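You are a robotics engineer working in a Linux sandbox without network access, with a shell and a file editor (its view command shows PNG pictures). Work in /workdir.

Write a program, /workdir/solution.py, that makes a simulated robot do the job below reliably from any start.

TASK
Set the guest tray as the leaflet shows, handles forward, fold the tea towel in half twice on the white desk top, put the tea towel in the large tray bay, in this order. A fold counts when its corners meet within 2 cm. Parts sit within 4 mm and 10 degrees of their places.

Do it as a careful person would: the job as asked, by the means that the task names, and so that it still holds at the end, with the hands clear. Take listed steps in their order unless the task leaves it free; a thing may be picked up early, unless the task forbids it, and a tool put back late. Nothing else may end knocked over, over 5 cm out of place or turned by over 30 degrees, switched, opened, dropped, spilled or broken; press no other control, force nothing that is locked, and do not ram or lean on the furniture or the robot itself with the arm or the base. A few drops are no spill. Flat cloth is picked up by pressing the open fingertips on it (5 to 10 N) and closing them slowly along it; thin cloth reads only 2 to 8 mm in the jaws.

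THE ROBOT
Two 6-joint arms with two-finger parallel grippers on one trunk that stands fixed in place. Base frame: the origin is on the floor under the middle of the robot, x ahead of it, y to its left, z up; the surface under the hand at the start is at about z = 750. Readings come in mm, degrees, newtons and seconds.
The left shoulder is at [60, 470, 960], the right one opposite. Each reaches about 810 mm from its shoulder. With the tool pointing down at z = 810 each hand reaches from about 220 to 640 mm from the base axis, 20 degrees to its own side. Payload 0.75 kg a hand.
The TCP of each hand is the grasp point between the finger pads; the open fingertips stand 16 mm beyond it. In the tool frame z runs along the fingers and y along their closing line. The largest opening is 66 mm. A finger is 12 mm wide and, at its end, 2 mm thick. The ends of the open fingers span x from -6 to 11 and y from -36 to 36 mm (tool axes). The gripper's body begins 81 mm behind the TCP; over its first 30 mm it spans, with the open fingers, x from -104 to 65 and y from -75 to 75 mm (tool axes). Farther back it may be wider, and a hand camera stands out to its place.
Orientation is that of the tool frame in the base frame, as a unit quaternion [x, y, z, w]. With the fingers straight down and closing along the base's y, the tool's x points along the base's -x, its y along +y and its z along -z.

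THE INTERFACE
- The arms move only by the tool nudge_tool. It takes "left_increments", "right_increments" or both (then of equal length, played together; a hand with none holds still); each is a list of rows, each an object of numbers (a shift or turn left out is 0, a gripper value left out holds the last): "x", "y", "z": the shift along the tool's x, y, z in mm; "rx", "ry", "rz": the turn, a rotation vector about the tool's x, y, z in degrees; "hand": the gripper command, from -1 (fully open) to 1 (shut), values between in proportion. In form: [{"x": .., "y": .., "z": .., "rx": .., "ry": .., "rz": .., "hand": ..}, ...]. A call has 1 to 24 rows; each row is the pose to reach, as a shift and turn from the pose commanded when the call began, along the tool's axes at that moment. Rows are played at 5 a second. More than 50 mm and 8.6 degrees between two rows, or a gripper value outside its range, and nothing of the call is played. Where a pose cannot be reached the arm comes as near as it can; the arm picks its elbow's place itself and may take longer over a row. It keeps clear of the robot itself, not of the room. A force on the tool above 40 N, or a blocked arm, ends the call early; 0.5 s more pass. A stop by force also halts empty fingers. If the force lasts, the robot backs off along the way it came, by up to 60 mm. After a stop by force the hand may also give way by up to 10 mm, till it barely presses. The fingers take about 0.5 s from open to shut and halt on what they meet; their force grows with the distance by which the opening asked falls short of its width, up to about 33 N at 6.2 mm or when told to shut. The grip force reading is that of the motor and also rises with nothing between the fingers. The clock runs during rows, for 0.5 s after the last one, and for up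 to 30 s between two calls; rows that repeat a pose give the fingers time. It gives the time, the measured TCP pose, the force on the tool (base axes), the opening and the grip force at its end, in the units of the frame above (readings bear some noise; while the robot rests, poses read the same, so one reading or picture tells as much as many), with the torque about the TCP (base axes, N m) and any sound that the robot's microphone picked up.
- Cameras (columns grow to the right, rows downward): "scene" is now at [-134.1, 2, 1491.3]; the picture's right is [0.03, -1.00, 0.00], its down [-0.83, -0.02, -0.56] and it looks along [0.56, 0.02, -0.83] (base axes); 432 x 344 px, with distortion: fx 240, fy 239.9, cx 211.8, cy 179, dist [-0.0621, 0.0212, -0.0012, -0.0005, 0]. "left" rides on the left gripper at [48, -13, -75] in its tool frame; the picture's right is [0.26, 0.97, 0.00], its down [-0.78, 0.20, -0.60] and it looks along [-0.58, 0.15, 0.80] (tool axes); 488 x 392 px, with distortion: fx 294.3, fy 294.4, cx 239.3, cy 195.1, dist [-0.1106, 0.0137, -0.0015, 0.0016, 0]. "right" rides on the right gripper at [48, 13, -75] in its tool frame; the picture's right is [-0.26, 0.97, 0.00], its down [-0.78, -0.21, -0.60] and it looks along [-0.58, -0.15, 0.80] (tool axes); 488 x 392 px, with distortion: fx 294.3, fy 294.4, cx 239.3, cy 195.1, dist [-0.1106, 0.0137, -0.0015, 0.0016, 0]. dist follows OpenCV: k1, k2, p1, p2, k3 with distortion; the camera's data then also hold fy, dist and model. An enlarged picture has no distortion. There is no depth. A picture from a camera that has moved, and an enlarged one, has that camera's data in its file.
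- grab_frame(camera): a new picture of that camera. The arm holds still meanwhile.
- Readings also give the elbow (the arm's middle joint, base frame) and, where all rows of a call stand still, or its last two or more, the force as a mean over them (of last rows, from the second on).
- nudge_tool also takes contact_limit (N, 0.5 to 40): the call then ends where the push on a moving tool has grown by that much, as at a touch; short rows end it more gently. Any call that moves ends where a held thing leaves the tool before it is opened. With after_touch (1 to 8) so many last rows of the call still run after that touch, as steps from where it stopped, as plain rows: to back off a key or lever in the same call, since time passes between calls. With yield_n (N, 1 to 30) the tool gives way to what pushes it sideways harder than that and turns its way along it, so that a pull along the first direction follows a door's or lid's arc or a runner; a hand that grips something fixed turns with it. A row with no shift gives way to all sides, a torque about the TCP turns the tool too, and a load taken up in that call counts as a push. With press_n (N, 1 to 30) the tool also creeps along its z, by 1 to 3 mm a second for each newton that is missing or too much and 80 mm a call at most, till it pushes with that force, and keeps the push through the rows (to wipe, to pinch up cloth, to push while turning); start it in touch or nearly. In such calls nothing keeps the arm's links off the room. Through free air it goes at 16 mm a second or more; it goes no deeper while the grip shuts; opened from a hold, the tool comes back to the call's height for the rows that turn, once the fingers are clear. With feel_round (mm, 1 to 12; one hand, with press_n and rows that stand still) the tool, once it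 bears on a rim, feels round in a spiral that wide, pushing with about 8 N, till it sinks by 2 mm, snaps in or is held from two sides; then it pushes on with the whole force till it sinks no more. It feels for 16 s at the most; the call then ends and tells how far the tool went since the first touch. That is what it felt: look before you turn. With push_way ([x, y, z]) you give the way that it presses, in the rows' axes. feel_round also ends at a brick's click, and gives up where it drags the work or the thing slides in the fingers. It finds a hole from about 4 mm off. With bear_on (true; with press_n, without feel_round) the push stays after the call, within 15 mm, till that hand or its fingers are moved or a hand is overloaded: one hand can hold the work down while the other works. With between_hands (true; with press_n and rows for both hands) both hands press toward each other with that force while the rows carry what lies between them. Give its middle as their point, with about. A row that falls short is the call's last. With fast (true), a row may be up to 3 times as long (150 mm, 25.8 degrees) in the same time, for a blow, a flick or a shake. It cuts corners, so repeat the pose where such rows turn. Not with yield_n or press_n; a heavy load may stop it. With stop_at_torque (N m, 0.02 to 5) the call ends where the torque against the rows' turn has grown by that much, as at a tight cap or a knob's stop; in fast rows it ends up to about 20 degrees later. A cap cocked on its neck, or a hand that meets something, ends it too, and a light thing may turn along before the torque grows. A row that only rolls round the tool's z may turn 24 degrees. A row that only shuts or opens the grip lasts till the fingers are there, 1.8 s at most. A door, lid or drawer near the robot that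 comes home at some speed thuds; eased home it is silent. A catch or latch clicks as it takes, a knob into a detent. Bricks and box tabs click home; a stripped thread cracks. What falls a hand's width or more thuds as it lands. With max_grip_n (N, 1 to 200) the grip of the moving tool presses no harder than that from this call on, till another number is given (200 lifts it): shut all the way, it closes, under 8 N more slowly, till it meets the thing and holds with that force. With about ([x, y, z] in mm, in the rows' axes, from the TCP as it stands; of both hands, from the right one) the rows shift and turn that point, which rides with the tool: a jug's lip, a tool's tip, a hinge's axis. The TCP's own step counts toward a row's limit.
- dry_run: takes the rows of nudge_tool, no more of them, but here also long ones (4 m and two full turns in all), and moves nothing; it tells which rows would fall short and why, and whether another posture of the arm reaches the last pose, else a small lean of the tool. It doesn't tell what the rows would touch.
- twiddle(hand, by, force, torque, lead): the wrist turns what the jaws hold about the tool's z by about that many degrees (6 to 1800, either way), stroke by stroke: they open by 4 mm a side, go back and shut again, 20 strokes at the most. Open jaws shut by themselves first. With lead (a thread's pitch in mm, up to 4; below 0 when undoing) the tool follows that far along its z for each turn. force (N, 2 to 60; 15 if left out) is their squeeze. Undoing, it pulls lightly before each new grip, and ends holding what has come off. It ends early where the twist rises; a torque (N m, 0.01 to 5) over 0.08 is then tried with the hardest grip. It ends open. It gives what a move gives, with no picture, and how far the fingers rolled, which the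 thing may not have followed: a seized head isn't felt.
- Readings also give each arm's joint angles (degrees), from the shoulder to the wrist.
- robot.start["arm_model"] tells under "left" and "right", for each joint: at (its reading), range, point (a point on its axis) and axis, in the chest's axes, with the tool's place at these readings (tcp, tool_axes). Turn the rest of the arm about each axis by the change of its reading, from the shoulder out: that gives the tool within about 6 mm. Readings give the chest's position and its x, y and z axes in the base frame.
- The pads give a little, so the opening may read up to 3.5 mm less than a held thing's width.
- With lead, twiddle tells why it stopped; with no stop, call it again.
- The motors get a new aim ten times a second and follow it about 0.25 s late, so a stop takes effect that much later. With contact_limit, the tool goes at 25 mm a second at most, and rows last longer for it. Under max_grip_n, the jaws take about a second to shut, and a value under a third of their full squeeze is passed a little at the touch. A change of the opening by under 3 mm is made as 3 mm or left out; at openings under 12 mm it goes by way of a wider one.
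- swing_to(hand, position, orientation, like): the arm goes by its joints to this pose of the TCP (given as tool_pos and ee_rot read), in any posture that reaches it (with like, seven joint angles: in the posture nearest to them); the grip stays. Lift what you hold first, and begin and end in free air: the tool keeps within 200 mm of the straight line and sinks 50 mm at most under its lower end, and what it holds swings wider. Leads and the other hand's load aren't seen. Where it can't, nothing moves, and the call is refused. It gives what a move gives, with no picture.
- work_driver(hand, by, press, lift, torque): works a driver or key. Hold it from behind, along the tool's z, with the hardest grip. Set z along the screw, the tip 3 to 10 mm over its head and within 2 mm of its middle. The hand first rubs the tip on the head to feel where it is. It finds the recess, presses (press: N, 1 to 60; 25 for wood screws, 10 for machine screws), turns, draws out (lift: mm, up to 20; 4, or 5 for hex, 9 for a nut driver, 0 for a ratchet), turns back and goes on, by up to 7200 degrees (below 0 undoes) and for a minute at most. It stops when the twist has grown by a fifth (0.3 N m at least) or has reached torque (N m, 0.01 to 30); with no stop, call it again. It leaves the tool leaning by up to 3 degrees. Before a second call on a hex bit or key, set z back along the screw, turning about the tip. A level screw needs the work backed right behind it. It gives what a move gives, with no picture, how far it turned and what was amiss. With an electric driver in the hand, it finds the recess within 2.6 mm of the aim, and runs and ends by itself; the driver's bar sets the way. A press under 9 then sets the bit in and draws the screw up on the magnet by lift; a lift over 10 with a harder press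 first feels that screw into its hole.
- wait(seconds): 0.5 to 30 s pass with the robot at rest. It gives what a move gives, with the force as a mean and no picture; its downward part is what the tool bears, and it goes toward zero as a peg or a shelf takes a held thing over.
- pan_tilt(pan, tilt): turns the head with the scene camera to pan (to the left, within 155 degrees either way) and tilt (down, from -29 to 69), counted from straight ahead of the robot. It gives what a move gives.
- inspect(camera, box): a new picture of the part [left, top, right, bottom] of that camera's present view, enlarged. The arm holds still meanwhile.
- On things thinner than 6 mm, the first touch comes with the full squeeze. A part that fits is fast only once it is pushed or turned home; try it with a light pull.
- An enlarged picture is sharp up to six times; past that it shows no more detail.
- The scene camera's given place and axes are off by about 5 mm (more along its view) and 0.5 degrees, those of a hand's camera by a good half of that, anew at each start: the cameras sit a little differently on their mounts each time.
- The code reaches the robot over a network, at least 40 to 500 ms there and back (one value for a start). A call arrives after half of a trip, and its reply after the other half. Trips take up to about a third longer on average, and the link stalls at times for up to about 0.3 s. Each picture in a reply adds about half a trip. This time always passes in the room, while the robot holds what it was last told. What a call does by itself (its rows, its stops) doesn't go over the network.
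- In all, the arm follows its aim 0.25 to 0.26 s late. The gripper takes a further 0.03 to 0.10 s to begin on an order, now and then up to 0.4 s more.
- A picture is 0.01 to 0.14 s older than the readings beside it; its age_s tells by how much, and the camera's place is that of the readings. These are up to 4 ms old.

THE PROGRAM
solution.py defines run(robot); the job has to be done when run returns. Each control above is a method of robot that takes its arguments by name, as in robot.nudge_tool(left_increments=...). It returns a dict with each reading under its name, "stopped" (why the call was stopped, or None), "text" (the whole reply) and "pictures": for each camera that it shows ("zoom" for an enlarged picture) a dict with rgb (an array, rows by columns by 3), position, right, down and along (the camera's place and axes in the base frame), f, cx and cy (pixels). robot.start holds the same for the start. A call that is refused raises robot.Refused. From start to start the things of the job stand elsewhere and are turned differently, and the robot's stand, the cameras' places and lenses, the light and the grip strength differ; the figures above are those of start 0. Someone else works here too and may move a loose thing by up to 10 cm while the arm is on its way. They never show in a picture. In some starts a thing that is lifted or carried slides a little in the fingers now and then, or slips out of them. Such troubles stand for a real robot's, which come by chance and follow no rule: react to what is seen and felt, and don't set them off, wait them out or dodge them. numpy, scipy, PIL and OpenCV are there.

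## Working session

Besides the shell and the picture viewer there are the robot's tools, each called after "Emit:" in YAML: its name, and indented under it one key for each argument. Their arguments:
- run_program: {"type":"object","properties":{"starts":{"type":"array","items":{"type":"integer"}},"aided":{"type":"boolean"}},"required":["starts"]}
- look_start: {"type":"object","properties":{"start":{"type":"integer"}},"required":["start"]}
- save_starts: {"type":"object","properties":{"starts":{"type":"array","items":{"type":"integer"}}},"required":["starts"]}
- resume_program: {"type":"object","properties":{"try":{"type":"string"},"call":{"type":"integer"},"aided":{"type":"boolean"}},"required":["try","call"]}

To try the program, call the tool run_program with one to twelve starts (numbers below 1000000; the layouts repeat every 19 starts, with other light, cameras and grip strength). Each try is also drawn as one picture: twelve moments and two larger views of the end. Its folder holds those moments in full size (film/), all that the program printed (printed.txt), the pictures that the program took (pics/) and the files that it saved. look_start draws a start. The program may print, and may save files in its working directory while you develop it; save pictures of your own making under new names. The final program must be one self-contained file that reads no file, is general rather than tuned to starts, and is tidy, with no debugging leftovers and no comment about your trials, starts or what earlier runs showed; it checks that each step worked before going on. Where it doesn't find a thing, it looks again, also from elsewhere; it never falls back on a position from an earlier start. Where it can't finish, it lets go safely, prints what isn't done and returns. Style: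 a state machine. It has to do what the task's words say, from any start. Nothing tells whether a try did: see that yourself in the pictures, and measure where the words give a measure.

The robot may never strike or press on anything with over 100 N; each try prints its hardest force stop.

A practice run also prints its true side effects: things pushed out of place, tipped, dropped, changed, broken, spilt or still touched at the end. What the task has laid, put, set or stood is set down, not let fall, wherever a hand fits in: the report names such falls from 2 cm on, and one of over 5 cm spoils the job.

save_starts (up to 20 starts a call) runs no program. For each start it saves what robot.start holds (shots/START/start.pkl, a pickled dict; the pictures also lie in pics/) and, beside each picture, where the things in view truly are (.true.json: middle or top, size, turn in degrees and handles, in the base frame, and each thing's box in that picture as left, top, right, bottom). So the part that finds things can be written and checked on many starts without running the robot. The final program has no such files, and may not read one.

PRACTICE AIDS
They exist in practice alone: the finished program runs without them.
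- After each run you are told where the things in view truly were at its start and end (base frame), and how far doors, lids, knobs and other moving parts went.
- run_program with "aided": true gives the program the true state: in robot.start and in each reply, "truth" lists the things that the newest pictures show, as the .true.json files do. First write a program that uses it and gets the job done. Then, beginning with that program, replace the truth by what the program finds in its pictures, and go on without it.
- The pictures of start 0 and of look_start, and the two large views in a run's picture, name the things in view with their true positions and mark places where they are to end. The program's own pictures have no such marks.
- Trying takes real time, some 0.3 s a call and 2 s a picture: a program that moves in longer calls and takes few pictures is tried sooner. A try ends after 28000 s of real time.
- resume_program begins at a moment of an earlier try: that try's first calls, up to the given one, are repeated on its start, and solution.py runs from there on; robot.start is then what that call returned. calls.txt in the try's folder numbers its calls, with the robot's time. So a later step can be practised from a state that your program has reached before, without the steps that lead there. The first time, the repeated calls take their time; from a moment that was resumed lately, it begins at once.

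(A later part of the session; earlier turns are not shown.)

```bash
cd /workdir && cat src/c_cell.py src/d_parts.py
```

```text
# --------------------------------------------------------------- work cell

TRAY_FLOOR, TRAY_RIM = DESK + 5, DESK + 20
PLATE_EDGE, PLATE_TOP = 190.0, 835.0
RINGS_TO_BAY, RINGS_TO_MIDDLE, TRAY_HALF = 171.0, 116.0, np.array([160.0, 145.0])
SEARCH_LOW, SEARCH_HIGH = np.array([180.0, -620.0]), np.array([800.0, 660.0])
SHEET_HALF_WIDTH, SHEET_LENGTH, SHEET_SLOPE = 210.0, 300.0, np.array([0.49, 0.0, 0.872])
SHEET_TO_WALL = 172.0
SEARCH_VIEWS = ((400, -300), (580, -330), (430, -40), (400, -500), (450, 300))


def box_corners(low, high, top=DESK + 70):
    return np.array([(x, y, z) for x in (low[0], high[0]) for y in (low[1], high[1]) for z in (DESK, top)])


def gripper_points(opening=66.0):
    """Points on the outside of the fingers and of the gripper's body, in the tool frame."""
    points = []
    for back in (0, 8, 16, 26, 36, 50, 65, 80, 97):
        points += [(x, side * (opening / 2 + y), 16 - back) for side in (1, -1) for y in (0, 2.5 + .41 * back)
                   for x in np.linspace(max(-3 - .35 * back, -28), min(8.5 + .22 * back, 24), 3)]
    for x, y, z in (((-30, 30), 75, (-81, -115)), ((-104, -50), 27, (-84, -140)), ((36, 66), 30, (-66, -100)),
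                    ((-40, 50), 38, (-115, -200))):
        points += [(a, b, c) for a in np.linspace(*x, 4) for b in np.linspace(-y, y, 2 + y // 10) for c in z]
    return np.array(points, float)


GRIPPER = gripper_points()


class Cell:
    """The two arms, the cameras, and what is known of the desk."""

    def __init__(self, robot):
        self.robot, self.world = robot, World()
        self.arms = {side: Arm(robot, side, lambda side=side: self.world.x[self.world.arm[side]]) for side in SIDES}
        self.overview = Picture("scene", robot.start["pictures"]["scene"])
        self.first_sights = {side: Picture(side, robot.start["pictures"][side], self.arms[side]) for side in SIDES}
        self.leaflet = None

    def photo(self, arm):
        picture = Picture(arm.side, self.robot.grab_frame(camera=arm.side)["pictures"][arm.side], arm)
        self.world.aim(picture)
        return picture

    def zoom(self, points):
        """An enlarged scene picture that takes in these points."""
        self.world.aim(self.overview)
        pixels = np.clip(self.overview.pixels(points), 0, np.array(self.overview.light.shape[::-1]) - 1)
        box = [int(value) for value in np.r_[pixels.min(0), np.ceil(pixels.max(0))]]
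        picture = Picture("scene", self.robot.inspect(camera="scene", box=box)["pictures"]["zoom"])
        self.world.aim(picture)
        return picture

    def turn_head(self, pan, tilt):
        self.robot.pan_tilt(pan=pan, tilt=tilt)
        self.overview = Picture("scene", self.robot.grab_frame(camera="scene")["pictures"]["scene"])

    def park(self, arm):
        """Take an arm up and aside, out of the scene camera's view."""
        outward = np.sign(SHOULDER[arm.side][1])
        aside = tool_pose(np.array([300, 540 * outward, DESK + 260]), 10 * outward, 0)
        if np.linalg.norm((arm.tool() - aside)[:3, 3]) > 30:
            self.travel(arm, aside)

    def make_way(self, arm=None):
        """Park every arm but this one."""
        for other in self.arms.values():
            if other is not arm:
                self.park(other)

    def wall(self):
        """The x of the wall behind the desk, which the leaflet stands before."""
        return np.inf if self.leaflet is None else self.leaflet[0, 3] + SHEET_TO_WALL

    def clearance(self, points, but=(), floor=TRAY_RIM):
        """Least gap between the points (..., n, 3) and the floor, the robot's plate, the wall, the leaflet and the things."""
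        world = self.world
        gaps = [points[..., 2] - floor, np.maximum(points[..., 0] - PLATE_EDGE, points[..., 2] - PLATE_TOP),
                self.wall() - points[..., 0]]
        for thing in world.holders + world.cups:
            if thing.found and thing not in but:
                offset = points - world.top(thing)
                gaps.append(np.maximum(np.linalg.norm(offset[..., :2], axis=-1) - thing.top_radius, offset[..., 2]))
                if thing.kind == "holder":
                    gaps.append(self.handle_gap(points, thing))
        if self.leaflet is not None:
            x, y, z = np.moveaxis(apply(inverse(self.leaflet), points), -1, 0)
            ahead = z * SHEET_SLOPE[0] - x * SHEET_SLOPE[2]
            gaps.append(np.max([ahead, abs(y) - SHEET_HALF_WIDTH, z - SHEET_LENGTH * SHEET_SLOPE[2]], 0) - 5)
        return np.min(gaps, 0).min(-1)

    def handle_gap(self, points, holder):
        offset = points - self.world.top(holder) - 41 * heading(holder.handle())
        return np.maximum(np.linalg.norm(offset[..., :2], axis=-1) - 9, offset[..., 2])

    def travel(self, arm, goal, body=GRIPPER, but=()):
        """Move through free air to a pose, by the first of some routes that is clear."""
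        start, end = arm.q, arm.solve(goal)
        if end is None:
            raise Trouble(f"a pose is beyond the reach of the {arm.side} arm")

        def gap(q):
            return self.clearance(apply(arm.tool(q), body), but)

        def lifted(q, height, back):
            tool = raised(arm.tool(q), height)
            tool[:2, 3] -= back * heading(q[0])[:2]
            return arm.solve(tool) if arm.margin(tool) > -8 else q

        wanted, rated = min(12, gap(start) - 2, gap(end) - 2), []
        for height, back in ((0, 0), (25, 0), (0, 50), (50, 0), (50, 60), (50, 130), (100, 30), (100, 130)):
            route = [start, lifted(start, height, back), lifted(end, height, back), end] if height + back else [start, end]
            least = min(gap(q) for a, b in zip(route, route[1:])
                        for q in np.linspace(a, b, 3 + int(abs(b - a).max() / 3)))
            rated.append((least, route))
            if least >= wanted:
                break
        arm.swing(max(rated, key=lambda pair: pair[0])[1])

    def find_rings(self):
        """Find the tray by its four rings."""
        world, low, high = self.world, np.array([330.0, -260.0]), np.array([660.0, 320.0])
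        for _ in range(2):
            picture = self.zoom(box_corners(low, high, DESK + 20))
            feet = [world.foot(ring) for ring in world.rings if world.spot(picture, ring, low, high, TRAY_FLOOR, .1)]
            if len(feet) < 2:
                low, high = SEARCH_LOW, SEARCH_HIGH
                continue
            low, high = np.min(feet, 0)[:2] - 110, np.max(feet, 0)[:2] + 110
        if len(world.learn(picture, world.rings)[0]) < 4:
            raise Lost("the tray's rings are not to be seen")

    def tray(self):
        """Pose of the tray: at the middle of the row of rings, x pointing away from the large bay."""
        feet = np.array([self.world.foot(ring) for ring in self.world.rings])
        row = np.linalg.svd(feet - feet.mean(0))[2][0]
        return pose(feet.mean(0), turn([0, 0, bearing(row * np.sign(row[1])) - 90]))

    def find_leaflet(self):
        """Find the leaning sheet behind the tray by its outline: it is warmer in tone than the room."""
        middle = self.tray()[:3, 3] * [1, 1, 0] + [90, -70, DESK]
        picture = self.zoom(np.vstack([box_corners(middle - [60, 300, 0], middle + [0, 300, 0]), middle + [200, 0, 280]]))
        warmth = (picture.rgb[..., 0] - picture.rgb[..., 2]) / picture.light

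        def outline(grow):
            corners = [side * (SHEET_HALF_WIDTH + grow) * heading(90) + up * SHEET_SLOPE for side, up in
                       ((1, -grow), (-1, -grow), (-1, SHEET_LENGTH + grow), (1, SHEET_LENGTH + grow))]
            return np.linspace(corners, np.roll(corners, 1, 0), 14)[1:-1].reshape(-1, 3)

        places, rated = middle + np.mgrid[-60:61:3, -120:121:3, 0:1].reshape(3, -1).T, []
        for yaw in range(-9, 10, 2):
            inside, outside = (sample(warmth, picture.pixels(places[:, None] + outline(grow) @ turn([0, 0, yaw]).T))
                               for grow in (-4, 4))
            scores = np.tanh((inside - outside) / .06).mean(1)
            rated.append((scores.max(), pose(places[np.argmax(scores)], turn([0, 0, yaw]))))
        score, self.leaflet = max(rated, key=lambda pair: pair[0])
        if score < 0.25:
            raise Lost("the leaflet is not to be seen")

    def find_things(self, things):
        """Find holders and cups afresh, first beside the tray and then anywhere on the desk."""
        world, beside = self.world, self.tray()[1, 3] - 130
        for thing in things:
            thing.found = False
        for low, high in (((180, -600), (790, beside)), ((180, -640), (520, beside + 40)), ((450, -640), (800, beside + 40)),
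                          ((180, beside - 40), (640, beside + 320)), ((180, beside + 240), (800, 660))):
            lost = [thing for thing in things if not thing.found]
            if not lost:
                break
            picture = self.zoom(box_corners(low, high))
            spotted = [thing for thing in lost if world.spot(picture, thing, low, high, DESK + 3, 3)]
            for thing in world.learn(picture, spotted + world.rings)[1]:
                thing.found = thing.kind == "ring"

    def search_by_hand(self):
        """Look down on the desk through the hands' cameras, for the holders and cups that the head does not see."""
        world = self.world
        for x, y in SEARCH_VIEWS:
            lost = [thing for thing in world.holders + world.cups if not thing.found]
            if not lost:
                break
            arm, middle = self.arms["left" if y > 0 else "right"], np.array([x, y, DESK])
            self.make_way(arm)
            self.travel(arm, arm.within_reach(tool_pose(middle, bearing(middle - SHOULDER[arm.side]), 35, (-130, 0, 200))))
            picture = self.photo(arm)
            world.learn(picture, doubt=12)
            spotted = [thing for thing in lost if world.spot(picture, thing, middle - 170, middle + 170, DESK + 3, 3)]
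            for thing in world.learn(picture, spotted)[1]:
                thing.found = False

    def touch_tray(self, shift):
        """Allow that a touch has slid the tray, and all that stands on it, by about `shift` mm."""
        world, to_tray = self.world, inverse(self.tray())
        world.jog([thing for thing in world.things if thing.found
                   and (abs(apply(to_tray, world.foot(thing))[:2] + [RINGS_TO_MIDDLE, 0]) < TRAY_HALF).all()], shift)

    def check_things(self):
        """Look over the desk from above, and find anew whatever is not where it was."""
        world, loose, missed = self.world, self.world.holders + self.world.cups, []
        self.make_way()
        for near_tray in (True, False):
            group = [thing for thing in loose if thing.found and (world.foot(thing)[1] > self.tray()[1, 3] - 150) == near_tray]
            group += world.rings * near_tray
            if group:
                feet = np.array([world.foot(thing) for thing in group])
                missed += world.learn(self.zoom(box_corners(feet.min(0) - 60, feet.max(0) + 60)), group, near_tray)[1]
        for thing in loose:
            thing.found &= thing not in missed or bool(thing.kind == "holder" and world.cup_in(thing))
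        self.find_things([thing for thing in loose if not thing.found])

    def calibrate(self, arm):
        """Show the rings to a hand's camera from several sides, to learn the errors of its arm."""
        world, tray, side = self.world, self.tray(), np.sign(SHOULDER[arm.side][1])
        world.seat_camera([self.first_sights[arm.side], self.photo(arm)])
        views = [(25, 0, 18, (-50, 0, 185)), (45, -85, 8, (-70, 0, 130)), (50, -40, 30, (-20, 0, 125)),
                 (70, 25, 0, (-60, 0, 150)), (30, -15, 5, (-200, 0, 190))]
        if arm.side == "left":
            views += [(60, -55, 25, (-190, 0, 300)), (60, -100, 25, (-170, 0, 290))]
        confirmed = 0
        for along, yaw, lean, at in views:
            goal = tool_pose(apply(tray, (0, along * side, 0)), yaw * side, lean, at)
            for _ in range(20):
                if arm.margin(goal) < 12 or self.clearance(apply(goal, GRIPPER)) < 25:
                    goal[:3, 3] += 6 * unit(SHOULDER[arm.side] - goal[:3, 3])
            self.travel(arm, goal)
            picture = self.photo(arm)
            seen, _ = world.learn(picture, None if confirmed else world.rings, doubt=(64, 24, 12)[min(confirmed, 2)])
            confirmed += len(seen) >= 2
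        if confirmed < 3:
            raise Trouble(f"the {arm.side} hand's camera did not find the rings")


# -------------------------------------------------------- holders and cups

RIM_IN_HAND = {"holder": np.array([1.5, 0, -4]), "cup": np.array([1.5, 0, 3])}
SQUEEZE = {"holder": 4, "cup": 3}
CUP_IN_JAWS = 55.4
LEANS, TURNS = np.array([0, 10, 19, 27, 34, -10, -20]), np.arange(0, 360, 10)
NEVER = 1e4
BUMP = 14  # newtons of push that end a descent
GRIPPER_FLOOR = np.where(GRIPPER[:, 2] > -30, DESK - 20, TRAY_RIM)


def grip_on(thing, lean, turned):
    """Pose of the tool, in the frame of a thing's stand, that takes it round its rim."""
    return tool_pose(thing.height * UP, turned, lean, RIM_IN_HAND[thing.kind])


def tipped(thing, degrees):
    """A thing's stand, tipped over the edge of its foot toward +x."""
    edge = pose((thing.foot_radius, 0, 0))
    return edge @ pose(rotation=turn([0, degrees, 0])) @ inverse(edge)


def backed(tool, distance):
    """The pose drawn back and up, so that the hand's camera keeps in view what was between the fingers."""
    return raised(tool @ pose((0, 0, -.75 * distance)), .25 * distance)


def outline_of(thing):
    """Points on a thing, in the frame of its stand."""
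    around = heading(np.arange(0, 360, 30))
    handle = [(50, 0, 16), (50, 0, 36)] if thing.kind == "holder" else np.zeros((0, 3))
    return np.vstack([thing.foot_radius * around, thing.top_radius * around + thing.height * UP, handle])


class Parts:
    """Moves holders and cups; where one grip won't do, by way of the large bay."""

    def __init__(self, cell):
        self.cell, self.world = cell, cell.world
        self.in_hand = None
        self.tried = []  # grips that came to nothing

    def place_in_ring(self, holder):
        ring = self.world.rings[self.world.holders.index(holder)]
        return spun(pose(self.world.foot(ring), self.cell.tray()[:3, :3]), 180)

    def rests_at(self, thing, stand):
        off = inverse(stand) @ self.world.stand(thing)
        return (thing.found and np.linalg.norm(off[:2, 3]) < 3.8 and off[2, 3] < 2.8 and off[2, 2] > np.cos(np.radians(5))
                and (thing.kind == "cup" or abs(bearing(off[:3, 0])) < 6.5))

    def is_set(self, holder):
        """Whether a holder sits in its ring with the handle forward."""
        return self.rests_at(holder, self.place_in_ring(holder))

    def all_set(self):
        return all(self.is_set(holder) and self.world.cup_in(holder) for holder in self.world.holders)

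    def free_spot(self, thing):
        """A free stand in the large bay that both arms reach."""
        tray = self.cell.tray()
        middle = apply(inverse(tray), (0, 0, 0))[1].clip(-45, 45)
        spots = [tray @ pose((-RINGS_TO_BAY + ahead, aside, 0)) for ahead, aside in
                 ((0, middle), (0, 75), (0, -75), (45, middle), (-45, middle))]
        return max(spots, key=lambda spot: min(self.cell.clearance(apply(spot, outline_of(thing)), [thing], 0), 35))

    def strain(self, arm, thing, tools):
        """How awkward these poses of the tool at a thing are, for the joints and for room."""
        reach = np.array([arm.ease(raised(tool, 20)) for tool in tools])
        room = self.cell.clearance(np.array([apply(tool, GRIPPER) for tool in tools]), [thing], GRIPPER_FLOOR)
        costs = (12 / np.maximum(reach, .1)) ** 2 + (8 / np.maximum(room, .1)) ** 2 + NEVER * ((reach < 3) | (room < 2))
        for tried in self.tried:
            costs += 2 * (np.linalg.norm((tools - tried) * [40, 40, 40, 1], axis=(1, 2)) < 25)
        return costs

    def costs(self, arm, thing, stand):
        """How awkward each grip (lean, turn) is on a thing at this stand."""
        costs = self.strain(arm, thing, [stand @ grip_on(thing, lean, turned) for lean in LEANS for turned in TURNS])
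        return costs.reshape(len(LEANS), -1) + ((LEANS[:, None] - 8) / 25) ** 2 + .7 * (LEANS[:, None] <= 0)

    def plan(self, thing, goal):
        """The first hop of the easiest way to a goal: its cost, arm, grip, and the stand where it ends."""
        spot, arms = self.free_spot(thing), list(self.cell.arms.values())
        start, relay, end = (np.array([[np.roll(costs, -spin, 1) for spin in range(len(TURNS))]
                                       for costs in (self.costs(arm, thing, stand) for arm in arms)])
                             for stand in (self.world.stand(thing), spot, goal))
        if thing.kind == "holder":
            end[:, 1:] = NEVER
            for costs in (start, relay):
                costs += NEVER * (abs(wrap(2 * TURNS)) > 100)
        onward = (relay + end.min(1, keepdims=True)).min((0, 2, 3))
        ways = np.array([start[:, :1] + end, start[:, :1] + relay + onward[:, None, None] + 3])
        relayed, side, spin, lean, turned = np.unravel_index(np.argmin(ways), ways.shape)
        if ways.min() >= NEVER:
            raise Trouble(f"no grip was found for the {thing}")
        return (ways.min(), arms[side], grip_on(thing, LEANS[lean], TURNS[turned]),
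                spun(spot if relayed else goal, TURNS[spin]))

    def hop(self, thing, goal):
        """Bring a thing to its goal, or else into the large bay."""
        _, arm, grip, _ = self.plan(thing, goal)
        self.tried.append(self.world.stand(thing) @ grip)
        self.cell.make_way(arm)
        self.look(arm, thing, backed(self.tried[-1], 110), 20)
        self.tried.pop()
        _, chosen, grip, stand = self.plan(thing, goal)
        if chosen is arm and not self.rests_at(thing, goal):
            self.tried.append(self.world.stand(thing) @ grip)
            self.take(arm, thing, grip)
            self.tried.pop()
            self.set_down(arm, thing, stand)

    def look(self, arm, thing, tool, doubt):
        """Look at a thing from this pose of the tool, doubting the camera's aim by so many pixels."""
        self.cell.travel(arm, arm.within_reach(tool))
        picture = self.cell.photo(arm)
        if not doubt or thing not in self.world.learn(picture, doubt=doubt)[0]:
            self.world.loosen(thing, 4, 2, 5)
            self.world.track(picture, thing, 14)
            if thing not in self.world.learn(picture)[0]:
                raise Trouble(f"the {thing} is not where it was")

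    def take(self, arm, thing, grip):
        world, rim = self.world, RIM_IN_HAND[thing.kind]
        arm.jaws(66)
        planned = world.stand(thing)
        world.loosen(thing, 1.5, 1, 2)
        self.look(arm, thing, raised(planned @ grip, 42), 10)
        stand = world.stand(thing)
        if thing.kind == "holder" and abs(wrap(thing.handle() - bearing(planned[:3, 0]))) > 12:
            raise Trouble(f"the handle of the {thing} is not where it seemed")
        tool, top = stand @ grip, world.top(thing)
        arm.line(raised(tool, 22 - rim[2]), 14)
        arm.settle(top + (22 - rim[2]) * UP, rim)
        self.cell.touch_tray(.3)
        arm.settle(top, rim, 1.8, 2, contact_limit=BUMP)
        arm.jaws(0, 0, max_grip_n=SQUEEZE[thing.kind])
        if not 35 < arm.opening < 63:
            raise Trouble(f"the jaws missed the {thing}")
        self.in_hand = arm, thing, inverse(arm.tool()) @ stand
        arm.line(arm.within_reach(raised(arm.tool(), 30)), 10)

    def look_in_hand(self):
        """Measure anew how the thing sits between the fingers."""
        arm, thing, held = self.in_hand
        if arm.opening < 30:
            raise Trouble(f"the {thing} slipped out of the fingers")
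        picture = self.cell.photo(arm)
        self.world.expect(thing, arm.tool() @ held, 3, 3, 3)
        if thing.kind == "cup":
            thing.squash = arm.tool()[:3, 1] * (CUP_IN_JAWS - arm.opening) / 2
        self.world.track(picture, thing, 8)
        if thing in self.world.learn(picture)[0]:
            held = inverse(self.world.frames(picture, self.world.x)[0]) @ self.world.stand(thing)
            self.in_hand = arm, thing, held
        return held

    def set_down(self, arm, thing, stand):
        world = self.world
        in_holder = stand[2, 3] > TRAY_FLOOR + CUP_SEAT / 2
        above, brink, drop, inward = (50, 42, 3, 0) if in_holder else (30, 13, 1, 1.3)
        stand = pose(inward * unit(SHOULDER[arm.side] - stand[:3, 3]) * LEVEL) @ stand  # the hand strays outward as it sinks
        held = self.look_in_hand()
        body = np.vstack([GRIPPER, apply(held, outline_of(thing))])
        self.cell.travel(arm, arm.within_reach(raised(stand, above) @ inverse(held)), body, [thing])
        held = self.look_in_hand()
        arm.line(raised(stand, brink) @ inverse(held), 10)
        arm.settle(stand[:3, 3] + brink * UP, held[:3, 3])
        if in_holder:
            arm.line(raised(stand, 20) @ inverse(held), 8)
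        arm.settle(stand[:3, 3] + drop * UP, held[:3, 3], 1.8, 2, contact_limit=BUMP)
        arm.jaws(66, 66)
        self.in_hand = None
        for holder in world.holders:
            if np.linalg.norm(world.foot(holder) - stand[:3, 3]) < 20:
                world.loosen(holder, .7, .5, 1)
                holder.handle_votes *= 3 / max(holder.handle_votes.max(), 3)
        world.expect(thing, stand, 2, 1.5, 2)
        self.cell.touch_tray(.4)
        arm.settle(arm.tool()[:3, 3] + 24 * UP, tries=1)
        self.look(arm, thing, backed(arm.tool(), 72), 0)

    def put_aside(self):
        """Set the thing in hand, if there is one, down in the large bay, turned as it suits the arm."""
        if not self.in_hand:
            return
        arm, thing, held = self.in_hand
        spot = self.free_spot(thing)

        def comfort(stand):
            tool = stand @ inverse(held)
            return min(arm.ease(raised(tool, 20)), self.cell.clearance(apply(tool, GRIPPER), [thing], DESK - 20))

        try:
            if arm.opening > 30:
                arm.line(arm.within_reach(raised(arm.tool(), 30)), 10)
                self.set_down(arm, thing, max((spun(spot, spin) for spin in TURNS), key=comfort))
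        finally:
            thing.found, self.in_hand = False, None
```

```bash
cd /workdir && cat src/g_job.py; cat dev1.py p3.py p5.py p6.py
```

```text
# --------------------------------------------------------- the state machine

MOST_TROUBLES, MOST_ATTEMPTS = 10, 4
HEAD_VIEWS = ((-14, 52), (14, 52), (0, 60), (0, 46))
TASKS = ("setting the tray", "folding the towel", "putting the towel in the large bay")


class Job:
    """Each state does one step, and names the state that comes next."""

    def __init__(self, robot):
        self.cell = Cell(robot)
        self.world, self.parts, self.towel = self.cell.world, Parts(self.cell), Towel(self.cell)
        self.mishaps = (Trouble, robot.Refused, ValueError)
        self.troubles, self.attempts, self.checkpoint = 0, {}, self.survey
        self.done = dict.fromkeys(TASKS, False)

    def attempt(self, step):
        """How often a step has been tried before; it is given up after a few."""
        self.attempts[step] = self.attempts.get(step, -1) + 1
        if self.attempts[step] >= MOST_ATTEMPTS:
            raise GiveUp(f"{step} did not work")
        return self.attempts[step]

    def survey(self):
        cell = self.cell
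        cell.make_way()
        cell.find_rings()
        cell.find_leaflet()
        cell.find_things(self.world.holders + self.world.cups)
        for arm in cell.arms.values():
            cell.make_way(arm)
            cell.calibrate(arm)
        return self.check_tray

    def look_elsewhere(self):
        attempt = self.attempt("looking from elsewhere")
        if self.checkpoint == self.check_tray:
            self.cell.search_by_hand()
        if self.checkpoint != self.check_tray or not all(thing.found for thing in self.world.things):
            self.cell.turn_head(*HEAD_VIEWS[attempt])
        return self.checkpoint

    def check_tray(self):
        parts, holders = self.parts, self.world.holders
        self.checkpoint = self.check_tray
        self.cell.check_things()
        for thing in holders + self.world.cups:
            if not thing.found:
                raise Lost(f"the {thing} is not to be seen")
        self.done[TASKS[0]] = parts.all_set()
        if self.done[TASKS[0]]:
            return self.check_towel
        return self.set_cup if all(map(parts.is_set, holders)) else self.set_holder

    def set_holder(self):
        parts = self.parts
        for holder in self.world.holders:
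            if not parts.is_set(holder):
                cup = self.world.cup_in(holder)
                parts.hop(cup or holder, parts.free_spot(cup) if cup else parts.place_in_ring(holder))
                return self.set_holder
        return self.check_tray

    def set_cup(self):
        parts, world = self.parts, self.world
        placed = [world.cup_in(holder) for holder in world.holders]
        if all(placed) or not all(map(parts.is_set, world.holders)):
            return self.check_tray
        seat = world.foot(world.holders[placed.index(None)]) * LEVEL + (TRAY_FLOOR + CUP_SEAT) * UP
        free = [cup for cup in world.cups if cup not in placed]
        parts.hop(min(free, key=lambda cup: np.linalg.norm(world.foot(cup) - seat)), pose(seat))
        return self.set_cup

    def check_towel(self):
        towel, self.checkpoint = self.towel, self.check_towel
        shape = towel.survey()
        if shape is None:
            return self.check_all
        self.done[TASKS[1]] = shape.length < TOWEL_LENGTH / 2 + 50 and shape.width < TOWEL_WIDTH / 2 + 50
        if self.done[TASKS[1]]:
            if self.attempts.get("opening the cuff", -1) + 1 < len(CUFF_LANES) and towel.has_cuff():
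                return self.open_cuff
            return self.move_to_bay if "patting" in self.attempts else self.pat_corners
        if shape is towel.flat:
            return self.slide_towel if towel.wanted_shift()[0] > 16 and "sliding" not in self.attempts else self.carry_middle
        if shape.length > TOWEL_LENGTH - 50 and shape.width < TOWEL_WIDTH - 50:
            return self.lay_near_flap if shape.flap(-1) else self.lay_far_flap if shape.flap(1) else self.fold_across
        raise GiveUp("the towel is crumpled")

    def slide_towel(self):
        self.attempt("sliding")
        self.towel.slide()
        return self.check_towel

    def carry_middle(self):
        self.towel.carry_middle(self.attempt("carrying the towel's middle over"))
        return self.check_towel

    def lay_far_flap(self):
        self.towel.lay_flap(1, self.attempt("laying the far corner"))
        return self.check_towel

    def lay_near_flap(self):
        self.towel.lay_flap(-1, self.attempt("laying the near corner"))
        return self.check_towel

    def fold_across(self):
        self.towel.fold_across(self.attempt("the second fold"))
        return self.check_towel

    def open_cuff(self):
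        self.towel.open_cuff(self.attempt("opening the cuff"))
        return self.check_towel

    def pat_corners(self):
        self.attempt("patting")
        self.towel.pat_corners()
        return self.check_towel

    def move_to_bay(self):
        self.cell.touch_tray(4)
        self.cell.check_things()
        self.towel.move_to_bay(self.attempt("moving the towel to the tray"))
        return self.check_towel

    def check_all(self):
        self.cell.check_things()
        self.done[TASKS[0]], self.done[TASKS[2]] = self.parts.all_set(), self.towel.lies_in_bay()
        return None

    def let_go(self):
        """Put down whatever a hand holds, and lift both hands clear."""
        with suppress(*self.mishaps):
            self.parts.put_aside()
        for arm in self.cell.arms.values():
            with suppress(*self.mishaps):
                if arm.opening < 64:
                    arm.jaws(*[32 if arm.opening < 12 else 66] * 3)
                if arm.tool()[2, 3] < DESK + 110:
                    arm.line(arm.within_reach(raised(arm.tool(), 45)), 12)

    def recover(self, trouble):
        self.troubles += 1
        self.let_go()
        self.cell.touch_tray(3)
        if self.troubles >= MOST_TROUBLES or isinstance(trouble, GiveUp):
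            return None
        return self.look_elsewhere if isinstance(trouble, Lost) else self.checkpoint

    def run(self):
        state = self.survey
        while state:
            try:
                state = state()
            except self.mishaps as trouble:
                print(f"{state.__name__}: {trouble}")
                state = self.recover(trouble)
        left = [task for task in TASKS if not self.done[task]]
        print("Not done: " + ", ".join(left) if left else "All done.")


def run(robot):
    Job(robot).run()

import pickle, time
LOG = []
class Rec:
    def __init__(s, robot): s.r = robot; s.start = robot.start; s.Refused = robot.Refused; LOG.append(('start', {}, robot.start)); s.truth = robot.start.get('truth'); s.clock=0
    def __getattr__(s, n):
        def f(**k):
            r = getattr(s.r, n)(**k); LOG.append((n, k, r))
            if r.get('truth'): s.truth = r['truth']
            s.clock=r.get('clock',s.clock)
            return r
        return f
np.set_printoptions(linewidth=200, suppress=True, precision=1)
DBG=open('dbg.txt','w')
_print=print
def dbg(*a): _print(*a,file=DBG,flush=True)
def print(*a): dbg('PRINT',len(LOG)-1,*a); _print(*[str(v)[:100] for v in a])
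_learn=World.learn
def learn(self,picture,*a,**k):
    self.reset(self.jitter,0,JITTER_SPREAD); c0=self.frames(picture,self.x)[0]; r=_learn(self,picture,*a,**k)
    d=np.eye(4) if c0 is None else inverse(c0)@self.frames(picture,self.x)[0]
    dbg('   learn',len(LOG)-1,picture.name,len(r[0]),'missed',[str(m) for m in r[1]],'jump',d[:3,3],turn_vector(d),'jit',np.round(abs(self.x[self.jitter]/JITTER_SPREAD).max(),1)); return r
World.learn=learn
def run(robot):
    t = time.time()
    try: main(Rec(robot))
    except Exception as e:
        import traceback; dbg(traceback.format_exc()); print('CRASH',repr(e))
    finally:
        pickle.dump(LOG, open('log.pkl', 'wb')); print('real', round(time.time() - t), 'cpu', round(time.process_time()))
import os
NUMBER=int(os.getcwd().split('start')[-1]) if 'start' in os.getcwd() else 0
def spy(cls,name,after,before=None):
    f=getattr(cls,name)
    def g(self,*a,**k):
        if before: before(self,*a,**k)
        r=f(self,*a,**k); after and after(self,r,*a,**k); return r
    setattr(cls,name,g)
def corners(robot):
    for t in robot.truth or []:
        if t['name']=='tea towel': return np.array(t['own_corners'],float),t
    return np.zeros((4,3)),dict(lies_open=0,top_z=0)
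SEEN=[]
def seen(T,r,*a):
    c,t=corners(T.cell.robot); dbg('  towel',len(LOG)-1,c.astype(int).tolist(),t['lies_open'],t['top_z']); SEEN.append((len(LOG)-1,r.picture.camera,c)); pickle.dump(SEEN,open('seen.pkl','wb'))
spy(Towel,'look',seen)
def surveyed(T,s):
    c,t=corners(T.cell.robot)
    dbg('SURVEY',len(LOG)-1,c.astype(int).tolist(),'BAY' if s is None else f'{s.length:.0f}x{s.width:.0f}/{s.area/s.length/s.width:.2f} at {s.frame[:2,3]} {s.bearing:.0f}')
spy(Towel,'survey',surveyed)
spy(Sight,'match',lambda s,r,p,f,*a:dbg('    match',(inverse(f)@r[0])[:2,3],'%.1f fit %.2f'%(bearing((inverse(f)@r[0])[:3,0]),r[1])))
spy(ClothHand,'press',lambda s,r,t,*a:dbg('    pressed',len(LOG)-1,s.tips()-apply(t,TIPS),'roll %.1f'%np.degrees(s.arm.tool()[2,1])))
spy(ClothHand,'check_hold',None,lambda s:dbg('    hold',len(LOG)-1,s.tips(),s.arm.opening))
spy(ClothHand,'pinch',lambda s,r,*a:dbg('    closed',s.arm.opening))
for n in 'slide carry_middle lay_flap fold_across open_cuff pat_corners move_to_bay'.split(): spy(Towel,n,None,lambda s,*a,n=n:dbg('STEP',n,*[x for x in a if np.isscalar(x)]))
def towel_only(J):
    def survey():
        c=J.cell; c.make_way(); c.find_rings(); c.find_leaflet(); c.calibrate(c.arms['left']); c.world.x[c.world.arm['left'][12]]-=1.9; return J.check_towel
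    J.survey=survey; J.cell.check_things=lambda:None; J.parts.all_set=lambda:True
spy(Towel,'top_miss',lambda s,r,c:dbg('  MISS',r[:2],'drag',0,'c3',apply(inverse(c),corners(s.cell.robot)[0][3])[:2]))
def stage(H,*a,**k):
    if STAGE: 
        H.cell.robot.grab_frame(camera='scene'); c=corners(H.cell.robot)[0]; u=unit((c.mean(0)-H.tips())*LEVEL); dbg('  STAGE',STAGE[0],*['(%d,%d)'%(round(w@u),round(w@np.cross(UP,u))) for w in c[:3]-c[3]])
STAGE=[]
spy(Towel,'move_to_bay',lambda *a:STAGE.clear(),lambda *a:STAGE.append('B'))
def variant(k): pass
def main(robot):
    J=Job(robot); towel_only(J); variant(NUMBER); J.run(); J.cell.make_way(); J.towel.look(box_corners((200,-200),(790,650)))
    c,t=corners(robot); dbg('END',c.astype(int).tolist(),robot.clock); print('gap',round(max(np.linalg.norm((a-b)[:2]) for a in c for b in c)))
def truth_of(robot,world,thing,off=np.zeros(3)):
    best=None
    for t in robot.truth or []:
        if t['name']==('small white cup' if thing.kind=='cup' else f'{thing.colour} cup holder'):
            c=np.array(t['centre'],float); h=t['yaw']-90
            if thing.kind=='holder': c=c-10.5*heading(h)
            c[2]=t['foot_top_z'][0]
            d=np.linalg.norm(c-world.foot(thing))
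            if best is None or d<best[0]: best=d,c,h,t['tilt']
    return 'none' if best is None else f'est-true {world.foot(thing)-best[1]} handle {wrap(thing.handle()-best[2]):.0f} tilt true {best[3]} est {world.x[thing.slots[3:]]} z {best[1][2]} votes {thing.handle_votes.max():.1f}'
spy(Arm,'settle',lambda s,r,*a,**k:dbg('    settle',len(LOG)-1,r,'F',s.force))
spy(Arm,'jaws',lambda s,r,*a,**k:dbg('    jaws',len(LOG)-1,a[-1],s.opening))
spy(Parts,'plan',lambda s,r,t,g:dbg(' plan',t,s.world.foot(t),round(t.handle()),'cost %.1f'%r[0],r[1].side,'lean %.0f'%np.degrees(-np.arcsin(r[2][2,0])),'turn %.0f'%bearing(-r[2][:3,0]),'to',r[3][:3,3],'%.0f'%bearing(r[3][:3,0])))
spy(Parts,'look',lambda s,r,a,t,*_:dbg('  look',t,truth_of(s.cell.robot,s.world,t)))
spy(Parts,'look_in_hand',lambda s,r:dbg('  in hand rim',apply(r,UP*s.in_hand[1].height),'axis',np.degrees(r[:3,2]),'h',np.degrees(r[:3,0]),truth_of(s.cell.robot,s.world,s.in_hand[1])))
for n in 'survey check_tray set_holder set_cup look_elsewhere check_all'.split(): spy(Job,n,None,lambda s,n=n:dbg('STATE',n,len(LOG)-1,round(s.cell.robot.clock)))
def prepare(J): pass
def main(robot):
    J=Job(robot); prepare(J); J.run(); W=J.world; P=J.parts
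    J.cell.make_way(); J.towel.look(box_corners((200,-200),(790,650)))
    for t in W.holders+W.cups: dbg('FIN',t,truth_of(robot,W,t))
    c,t=corners(robot); dbg('END',c.astype(int).tolist(),robot.clock); print('gap',round(max(np.linalg.norm((a-b)[:2]) for a in c for b in c)))
def prepare(J): J.check_towel=lambda:None
```

Emit:
run_program:
  starts: [589,590,592,595]
  aided: true

```text
start 589: the program ran to its end; ended at 330 s after 154 calls; force stops 0; side effects: none; picture: runs/045_start589/film.png
truly, at the start (base frame, mm): guest tray middle [401.0, 32.0, 760.0], turned -90.0 degrees; red cup holder middle [458.0, -195.0, 776.0], turned 180.0 degrees; small white cup middle [353.0, -282.0, 786.0], turned -87.0 degrees; yellow cup holder middle [294.0, -195.0, 776.0], turned 180.0 degrees; small white cup middle [441.0, -297.0, 786.0], turned -117.0 degrees; green cup holder middle [547.0, -173.0, 776.0], turned 88.0 degrees; small white cup middle [395.0, -429.0, 780.0], turned -55.0 degrees; blue cup holder middle [376.0, -195.0, 776.0], turned 180.0 degrees; small white cup middle [555.0, -249.0, 786.0], turned -85.0 degrees; tea towel middle [478.0, 403.0, 751.0], its own corners [[233.0, 465.0, 752.0], [337.0, 190.0, 751.0], [725.0, 341.0, 754.0], [615.0, 617.0, 752.0]], 99% lying open; white desk top top [507.0, 34.0, 750.0], turned -90.0 degrees; large tray bay top [346.0, 31.0, 755.0], turned -90.0 degrees; tray leaflet middle [699.0, -60.0, 883.0], turned -90.0 degrees; cup board middle [414.0, -250.0, 753.0], turned -90.0 degrees
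truly, at the end (base frame, mm): guest tray middle [401.0, 32.0, 760.0], turned -90.0 degrees; red cup holder middle [492.0, 39.0, 782.0], turned 84.0 degrees; small white cup middle [353.0, -282.0, 786.0], turned -87.0 degrees; yellow cup holder middle [294.0, -195.0, 776.0], turned 180.0 degrees; small white cup middle [356.0, 244.0, 776.0], turned 121.0 degrees; green cup holder middle [547.0, -174.0, 776.0], turned 88.0 degrees; small white cup middle [349.0, 84.0, 779.0], turned 166.0 degrees; blue cup holder middle [278.0, -37.0, 780.0], turned -118.0 degrees; small white cup middle [555.0, -249.0, 786.0], turned -85.0 degrees; tea towel middle [478.0, 403.0, 751.0], its own corners [[233.0, 465.0, 752.0], [337.0, 190.0, 751.0], [725.0, 341.0, 754.0], [615.0, 617.0, 752.0]], 99% lying open; white desk top top [507.0, 34.0, 750.0], turned -90.0 degrees; large tray bay top [346.0, 31.0, 755.0], turned -90.0 degrees; cup board middle [414.0, -250.0, 753.0], turned -90.0 degrees
real 561 cpu 16

start 590: the program ran to its end; ended at 250 s after 119 calls; force stops 0; side effects: none; picture: runs/045_start590/film.png
truly, at the start (base frame, mm): guest tray middle [415.0, 36.0, 760.0], turned -87.0 degrees; red cup holder middle [460.0, -414.0, 770.0], turned 89.0 degrees; small white cup middle [322.0, -282.0, 786.0], turned -82.0 degrees; yellow cup holder middle [599.0, -399.0, 770.0], turned -87.0 degrees; small white cup middle [362.0, -413.0, 780.0], turned -138.0 degrees; green cup holder middle [540.0, -195.0, 776.0], turned -180.0 degrees; small white cup middle [484.0, -293.0, 786.0], turned 28.0 degrees; blue cup holder middle [376.0, -195.0, 776.0], turned -180.0 degrees; small white cup middle [460.0, -173.0, 786.0], turned 16.0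 degrees; tea towel middle [515.0, 358.0, 751.0], its own corners [[315.0, 513.0, 752.0], [301.0, 219.0, 751.0], [718.0, 202.0, 754.0], [727.0, 500.0, 752.0]], 99% lying open; white desk top top [507.0, 35.0, 750.0], turned -90.0 degrees; large tray bay top [361.0, 33.0, 755.0], turned -87.0 degrees; cup board middle [414.0, -250.0, 753.0], turned -90.0 degrees
truly, at the end (base frame, mm): guest tray middle [415.0, 36.0, 760.0], turned -87.0 degrees; red cup holder middle [368.0, 25.0, 775.0], turned 123.0 degrees; small white cup middle [322.0, -282.0, 786.0], turned -82.0 degrees; yellow cup holder middle [599.0, -399.0, 770.0], turned -87.0 degrees; small white cup middle [362.0, -413.0, 780.0], turned -138.0 degrees; green cup holder middle [540.0, -195.0, 776.0], turned 180.0 degrees; small white cup middle [490.0, 21.0, 783.0], turned -33.0 degrees; blue cup holder middle [311.0, -54.0, 776.0], turned -112.0 degrees; small white cup middle [460.0, -173.0, 786.0], turned 16.0 degrees; tea towel middle [515.0, 358.0, 751.0], its own corners [[315.0, 513.0, 752.0], [301.0, 219.0, 751.0], [718.0, 202.0, 754.0], [727.0, 500.0, 752.0]], 99% lying open; large tray bay top [361.0, 33.0, 755.0], turned -87.0 degrees; cup board middle [414.0, -250.0, 753.0], turned -90.0 degrees
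real 427 cpu 15

start 592: the program ran to its end; ended at 338 s after 154 calls; force stops 0; side effects: none; picture: runs/045_start592/film.png
truly, at the start (base frame, mm): guest tray middle [401.0, 16.0, 760.0], turned -89.0 degrees; red cup holder middle [472.0, -419.0, 770.0], turned -106.0 degrees; small white cup middle [294.0, -300.0, 786.0], turned -90.0 degrees; yellow cup holder middle [294.0, -195.0, 776.0], turned 180.0 degrees; small white cup middle [460.0, -302.0, 786.0], turned -69.0 degrees; green cup holder middle [478.0, -196.0, 776.0], turned 119.0 degrees; small white cup middle [674.0, -350.0, 780.0], turned 1.0 degrees; blue cup holder middle [376.0, -195.0, 776.0], turned 180.0 degrees; small white cup middle [540.0, -300.0, 786.0], turned -90.0 degrees; tea towel middle [502.0, 405.0, 751.0], its own corners [[326.0, 587.0, 752.0], [270.0, 298.0, 751.0], [680.0, 222.0, 754.0], [732.0, 515.0, 752.0]], 99% lying open; white desk top top [507.0, 35.0, 750.0], turned -90.0 degrees; large tray bay top [346.0, 15.0, 755.0], turned -89.0 degrees; cup board middle [414.0, -250.0, 753.0], turned -90.0 degrees; tray leaflet middle [704.0, -37.0, 883.0], turned -88.0 degrees
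truly, at the end (base frame, mm): guest tray middle [401.0, 16.0, 760.0], turned -89.0 degrees; red cup holder middle [472.0, -419.0, 770.0], turned -106.0 degrees; small white cup middle [294.0, -300.0, 786.0], turned -90.0 degrees; yellow cup holder middle [422.0, -49.0, 787.0], turned 60.0 degrees; small white cup middle [299.0, 91.0, 779.0], turned 104.0 degrees; green cup holder middle [478.0, -196.0, 776.0], turned 119.0 degrees; small white cup middle [674.0, -350.0, 780.0], turned 1.0 degrees; blue cup holder middle [425.0, 212.0, 771.0], turned 45.0 degrees; small white cup middle [388.0, -87.0, 779.0], turned -153.0 degrees; tea towel middle [502.0, 405.0, 751.0], its own corners [[326.0, 587.0, 752.0], [270.0, 298.0, 751.0], [680.0, 222.0, 754.0], [732.0, 515.0, 752.0]], 99% lying open; white desk top top [507.0, 35.0, 750.0], turned -90.0 degrees; large tray bay top [346.0, 15.0, 755.0], turned -89.0 degrees; cup board middle [414.0, -250.0, 753.0], turned -90.0 degrees
real 578 cpu 17

start 595: the program ran to its end; ended at 296 s after 128 calls; force stops 0; side effects: none; picture: runs/045_start595/film.png
truly, at the start (base frame, mm): guest tray middle [364.0, -30.0, 760.0], turned -90.0 degrees; red cup holder middle [281.0, -451.0, 770.0], turned 72.0 degrees; small white cup middle [244.0, -350.0, 786.0], turned -90.0 degrees; yellow cup holder middle [244.0, -245.0, 776.0], turned 180.0 degrees; small white cup middle [384.0, -339.0, 786.0], turned 169.0 degrees; green cup holder middle [439.0, -239.0, 776.0], turned 54.0 degrees; small white cup middle [450.0, -468.0, 780.0], turned 2.0 degrees; blue cup holder middle [326.0, -245.0, 776.0], turned 180.0 degrees; small white cup middle [666.0, -360.0, 780.0], turned -66.0 degrees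; tea towel middle [487.0, 371.0, 751.0], its own corners [[303.0, 545.0, 752.0], [260.0, 253.0, 751.0], [673.0, 196.0, 754.0], [712.0, 491.0, 752.0]], 99% lying open; white desk top top [457.0, -16.0, 750.0], turned -90.0 degrees; large tray bay top [309.0, -30.0, 755.0], turned -90.0 degrees; cup board middle [364.0, -300.0, 753.0], turned -90.0 degrees; tray leaflet middle [648.0, -92.0, 883.0], turned -88.0 degrees
truly, at the end (base frame, mm): guest tray middle [364.0, -30.0, 760.0], turned -90.0 degrees; red cup holder middle [281.0, -451.0, 770.0], turned 72.0 degrees; small white cup middle [244.0, -350.0, 786.0], turned -90.0 degrees; yellow cup holder middle [244.0, -245.0, 776.0], turned 180.0 degrees; small white cup middle [263.0, -79.0, 779.0], turned -5.0 degrees; green cup holder middle [318.0, 205.0, 785.0], turned 82.0 degrees; small white cup middle [438.0, -59.0, 785.0], turned 9.0 degrees; blue cup holder middle [326.0, -245.0, 776.0], turned 180.0 degrees; small white cup middle [666.0, -360.0, 780.0], turned -66.0 degrees; tea towel middle [487.0, 371.0, 751.0], its own corners [[303.0, 545.0, 752.0], [260.0, 253.0, 751.0], [673.0, 196.0, 754.0], [712.0, 491.0, 752.0]], 99% lying open; white desk top top [457.0, -16.0, 750.0], turned -90.0 degrees; large tray bay top [309.0, -30.0, 755.0], turned -90.0 degrees; cup board middle [364.0, -300.0, 753.0], turned -90.0 degrees
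real 498 cpu 16
```

```bash
cd /workdir; for s in 589 590 592 595; do echo == $s; grep -E "TIP|LAID|PRELUDE|Trace|Error" runs/045_start$s/dbg.txt; done; cat offs.py; cat sv9.py; ls runs/045_start589
```

```text
== 589
TIP white cup cost 1.3902682355573068 right -42 [349.1  94.8 775.8] -69.62862600381344
LAID 56 cup white 349.1071224778119 94.83500879606413 775.7606328667961 -69.62862600381344
TIP blue holder cost 3.5944442696050194 right 50 [338.3 -36.8 776.9] 112.48998446639101
LAID 74 holder blue 338.33610655210504 -36.800991999996725 776.9213953079122 112.48998446639101
TIP red holder cost 1.2936064977098753 right 50 [464.4  30.7 778.3] -106.51465454443127
LAID 93 holder red 464.4131873447216 30.695700320192092 778.2834017551137 -106.51465454443127
TIP white cup cost 0.29691289235997564 left -42 [380.6 256.2 772.8] -146.64643720309567
LAID 133 cup white 380.5963022444067 256.22638294813373 772.7606328667961 -146.64643720309567
== 590
TIP white cup cost 24400.214350335315 left 50 [371.6 128.  775.8] 53.39488103437442
TIP blue holder cost 4.867339234560408 right 50 [362.7 -33.7 776.9] 129.9006446615341
LAID 56 holder blue 362.7306652871844 -33.74184996294931 776.9261097618828 129.9006446615341
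TIP white cup cost 0.5652900801505103 right -42 [487.1  51.6 775.8] -104.29481793025552
LAID 75 cup white 487.114127492334 51.6083397655601 775.7653473207668 -104.29481793025552
PRELUDE the right arm was stopped: stopped in row 6 (right hand): the held thing left the tool; the commanded pose is now the measured one
== 592
TIP white cup cost 2.563345123872031 right 50 [339.6  96.4 774.5] -174.12644311773906
LAID 58 cup white 339.6096706944175 96.42368625380317 774.5495873701445 -174.12644311773906
TIP white cup cost 0.9546363229577361 right 50 [368.4 -71.5 775.8] -34.882079566910235
LAID 76 cup white 368.35191596824194 -71.5302036501643 775.7640431188992 -34.882079566910235
TIP yellow holder cost 2.5222277583924164 right -34 [463.  -25.9 778.3] 164.61377993679483
LAID 95 holder yellow 462.96779480294117 -25.852981847929527 778.2868120072168 164.61377993679483
TIP blue holder cost 0.9302920455255008 left 50 [411.4 239.  775.3] -53.26978378469896
LAID 135 holder blue 411.3945407759464 239.01148023504004 775.2868120072168 -53.26978378469896
== 595
TIP yellow holder cost 16404.38362836862 right -58 [305.6  57.1 776.9] 145.54272915500107
TIP white cup cost 0.4562765681333685 right 50 [ 330.9 -119.5  775.8] -32.06739232012093
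LAID 56 cup white 330.8940965437139 -119.54059547042846 775.7663547144952 -32.06739232012093
TIP white cup cost 0.40161320622392993 right 50 [446.4 -36.2 775.8] -78.89636782012431
LAID 72 cup white 446.36592883041385 -36.189505484644634 775.7663547144952 -78.89636782012431
TIP green holder cost 1.7468600581306442 left -42 [350.3 204.3 775.3] 179.04018174392607
LAID 113 holder green 350.28569817880816 204.3234620573955 775.2891236028128 179.04018174392607
import os,pickle,glob,re,cv2,numpy as np,sys,ast,time
for f in 'a_base b_vision c_cell e_sight'.split(): exec(open(f'src/{f}.py').read())
np.set_printoptions(linewidth=200,suppress=True,precision=1)
def views(d):
    LOG=pickle.load(open(d+'/log.pkl','rb')); out=[]
    for l in open(d+'/dbg.txt'):
        m=re.match(r'  towel (\w*) (\d+) (\[\[.*\]\]) ',l)
        if m: out.append((m[1],Picture('scene',LOG[int(m[2])][2]['pictures']['zoom']),np.array(ast.literal_eval(m[3]),float)+.5))
    # put the camera right by the flat towel's corners
    S=Sight(out[0][1]); c=out[0][2]; seen=np.array([S.corner(p*LEVEL+UP*752,bearing(c.mean(0)-p),24)[0] for p in c])
    z,w=seen[:,0]+1j*seen[:,1],c[:,0]+1j*c[:,1]; k=np.vdot(z-z.mean(),w-w.mean())/np.vdot(z-z.mean(),z-z.mean()); t=w.mean()-k*z.mean(); s=abs(k); th=np.degrees(np.angle(k)); A=np.array([[k.real,-k.imag,t.real],[k.imag,k.real,t.imag]])
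    for _,pic,_ in out:
        p=pic.camera[:3,3]; pic.camera=pose(np.r_[A@np.r_[p[:2],1],752+(p[2]-752)*s],turn([0,0,th])@pic.camera[:3,:3])
    return out
# sv9.py RUNDIR calls.. : plan view of logged scene zooms
exec(open('offs.py').read())
d=sys.argv[1]; LOG=pickle.load(open(d+'/log.pkl','rb')); SEEN={i:(cam,c) for i,cam,c in pickle.load(open(d+'/seen.pkl','rb'))}; ims=[]; S=float(os.environ.get('S',1.2))
m=np.mean(list(SEEN.values())[0][1],0)+[0,20,0]
for i in map(int,sys.argv[2:]):
    pic=Picture('scene',LOG[i][2]['pictures']['zoom']); pic.camera,c=SEEN[i]
    s,t=np.meshgrid(np.arange(250,-250,-S),np.arange(190,-190,-S),indexing='ij'); pts=m+s[...,None]*[1,0,0]+t[...,None]*[0,1,0]; pts[...,2]=754
    rgb=sample(pic.rgb,pic.pixels(pts)); im=np.clip(rgb*150/np.median(rgb[rgb>0]),0,255).astype(np.uint8)[:,:,::-1].copy(); cv2.putText(im,f'{i}',(3,12),0,.4,(0,0,255),1)
    for k,p in enumerate(c): cv2.circle(im,(int((190-(p[1]-m[1]))/S),int((250-(p[0]-m[0]))/S)),2,(0,0,255),-1)
    ims.append(im)
n=4; ims+=[ims[0]*0]*(-len(ims)%n)
cv2.imwrite('v/a.png',np.vstack([np.hstack(ims[k:k+n]) for k in range(0,len(ims),n)]))
calls.txt
dbg.txt
film
film.png
log.pkl
pics
printed.txt
shots.pkl
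solution.py
```

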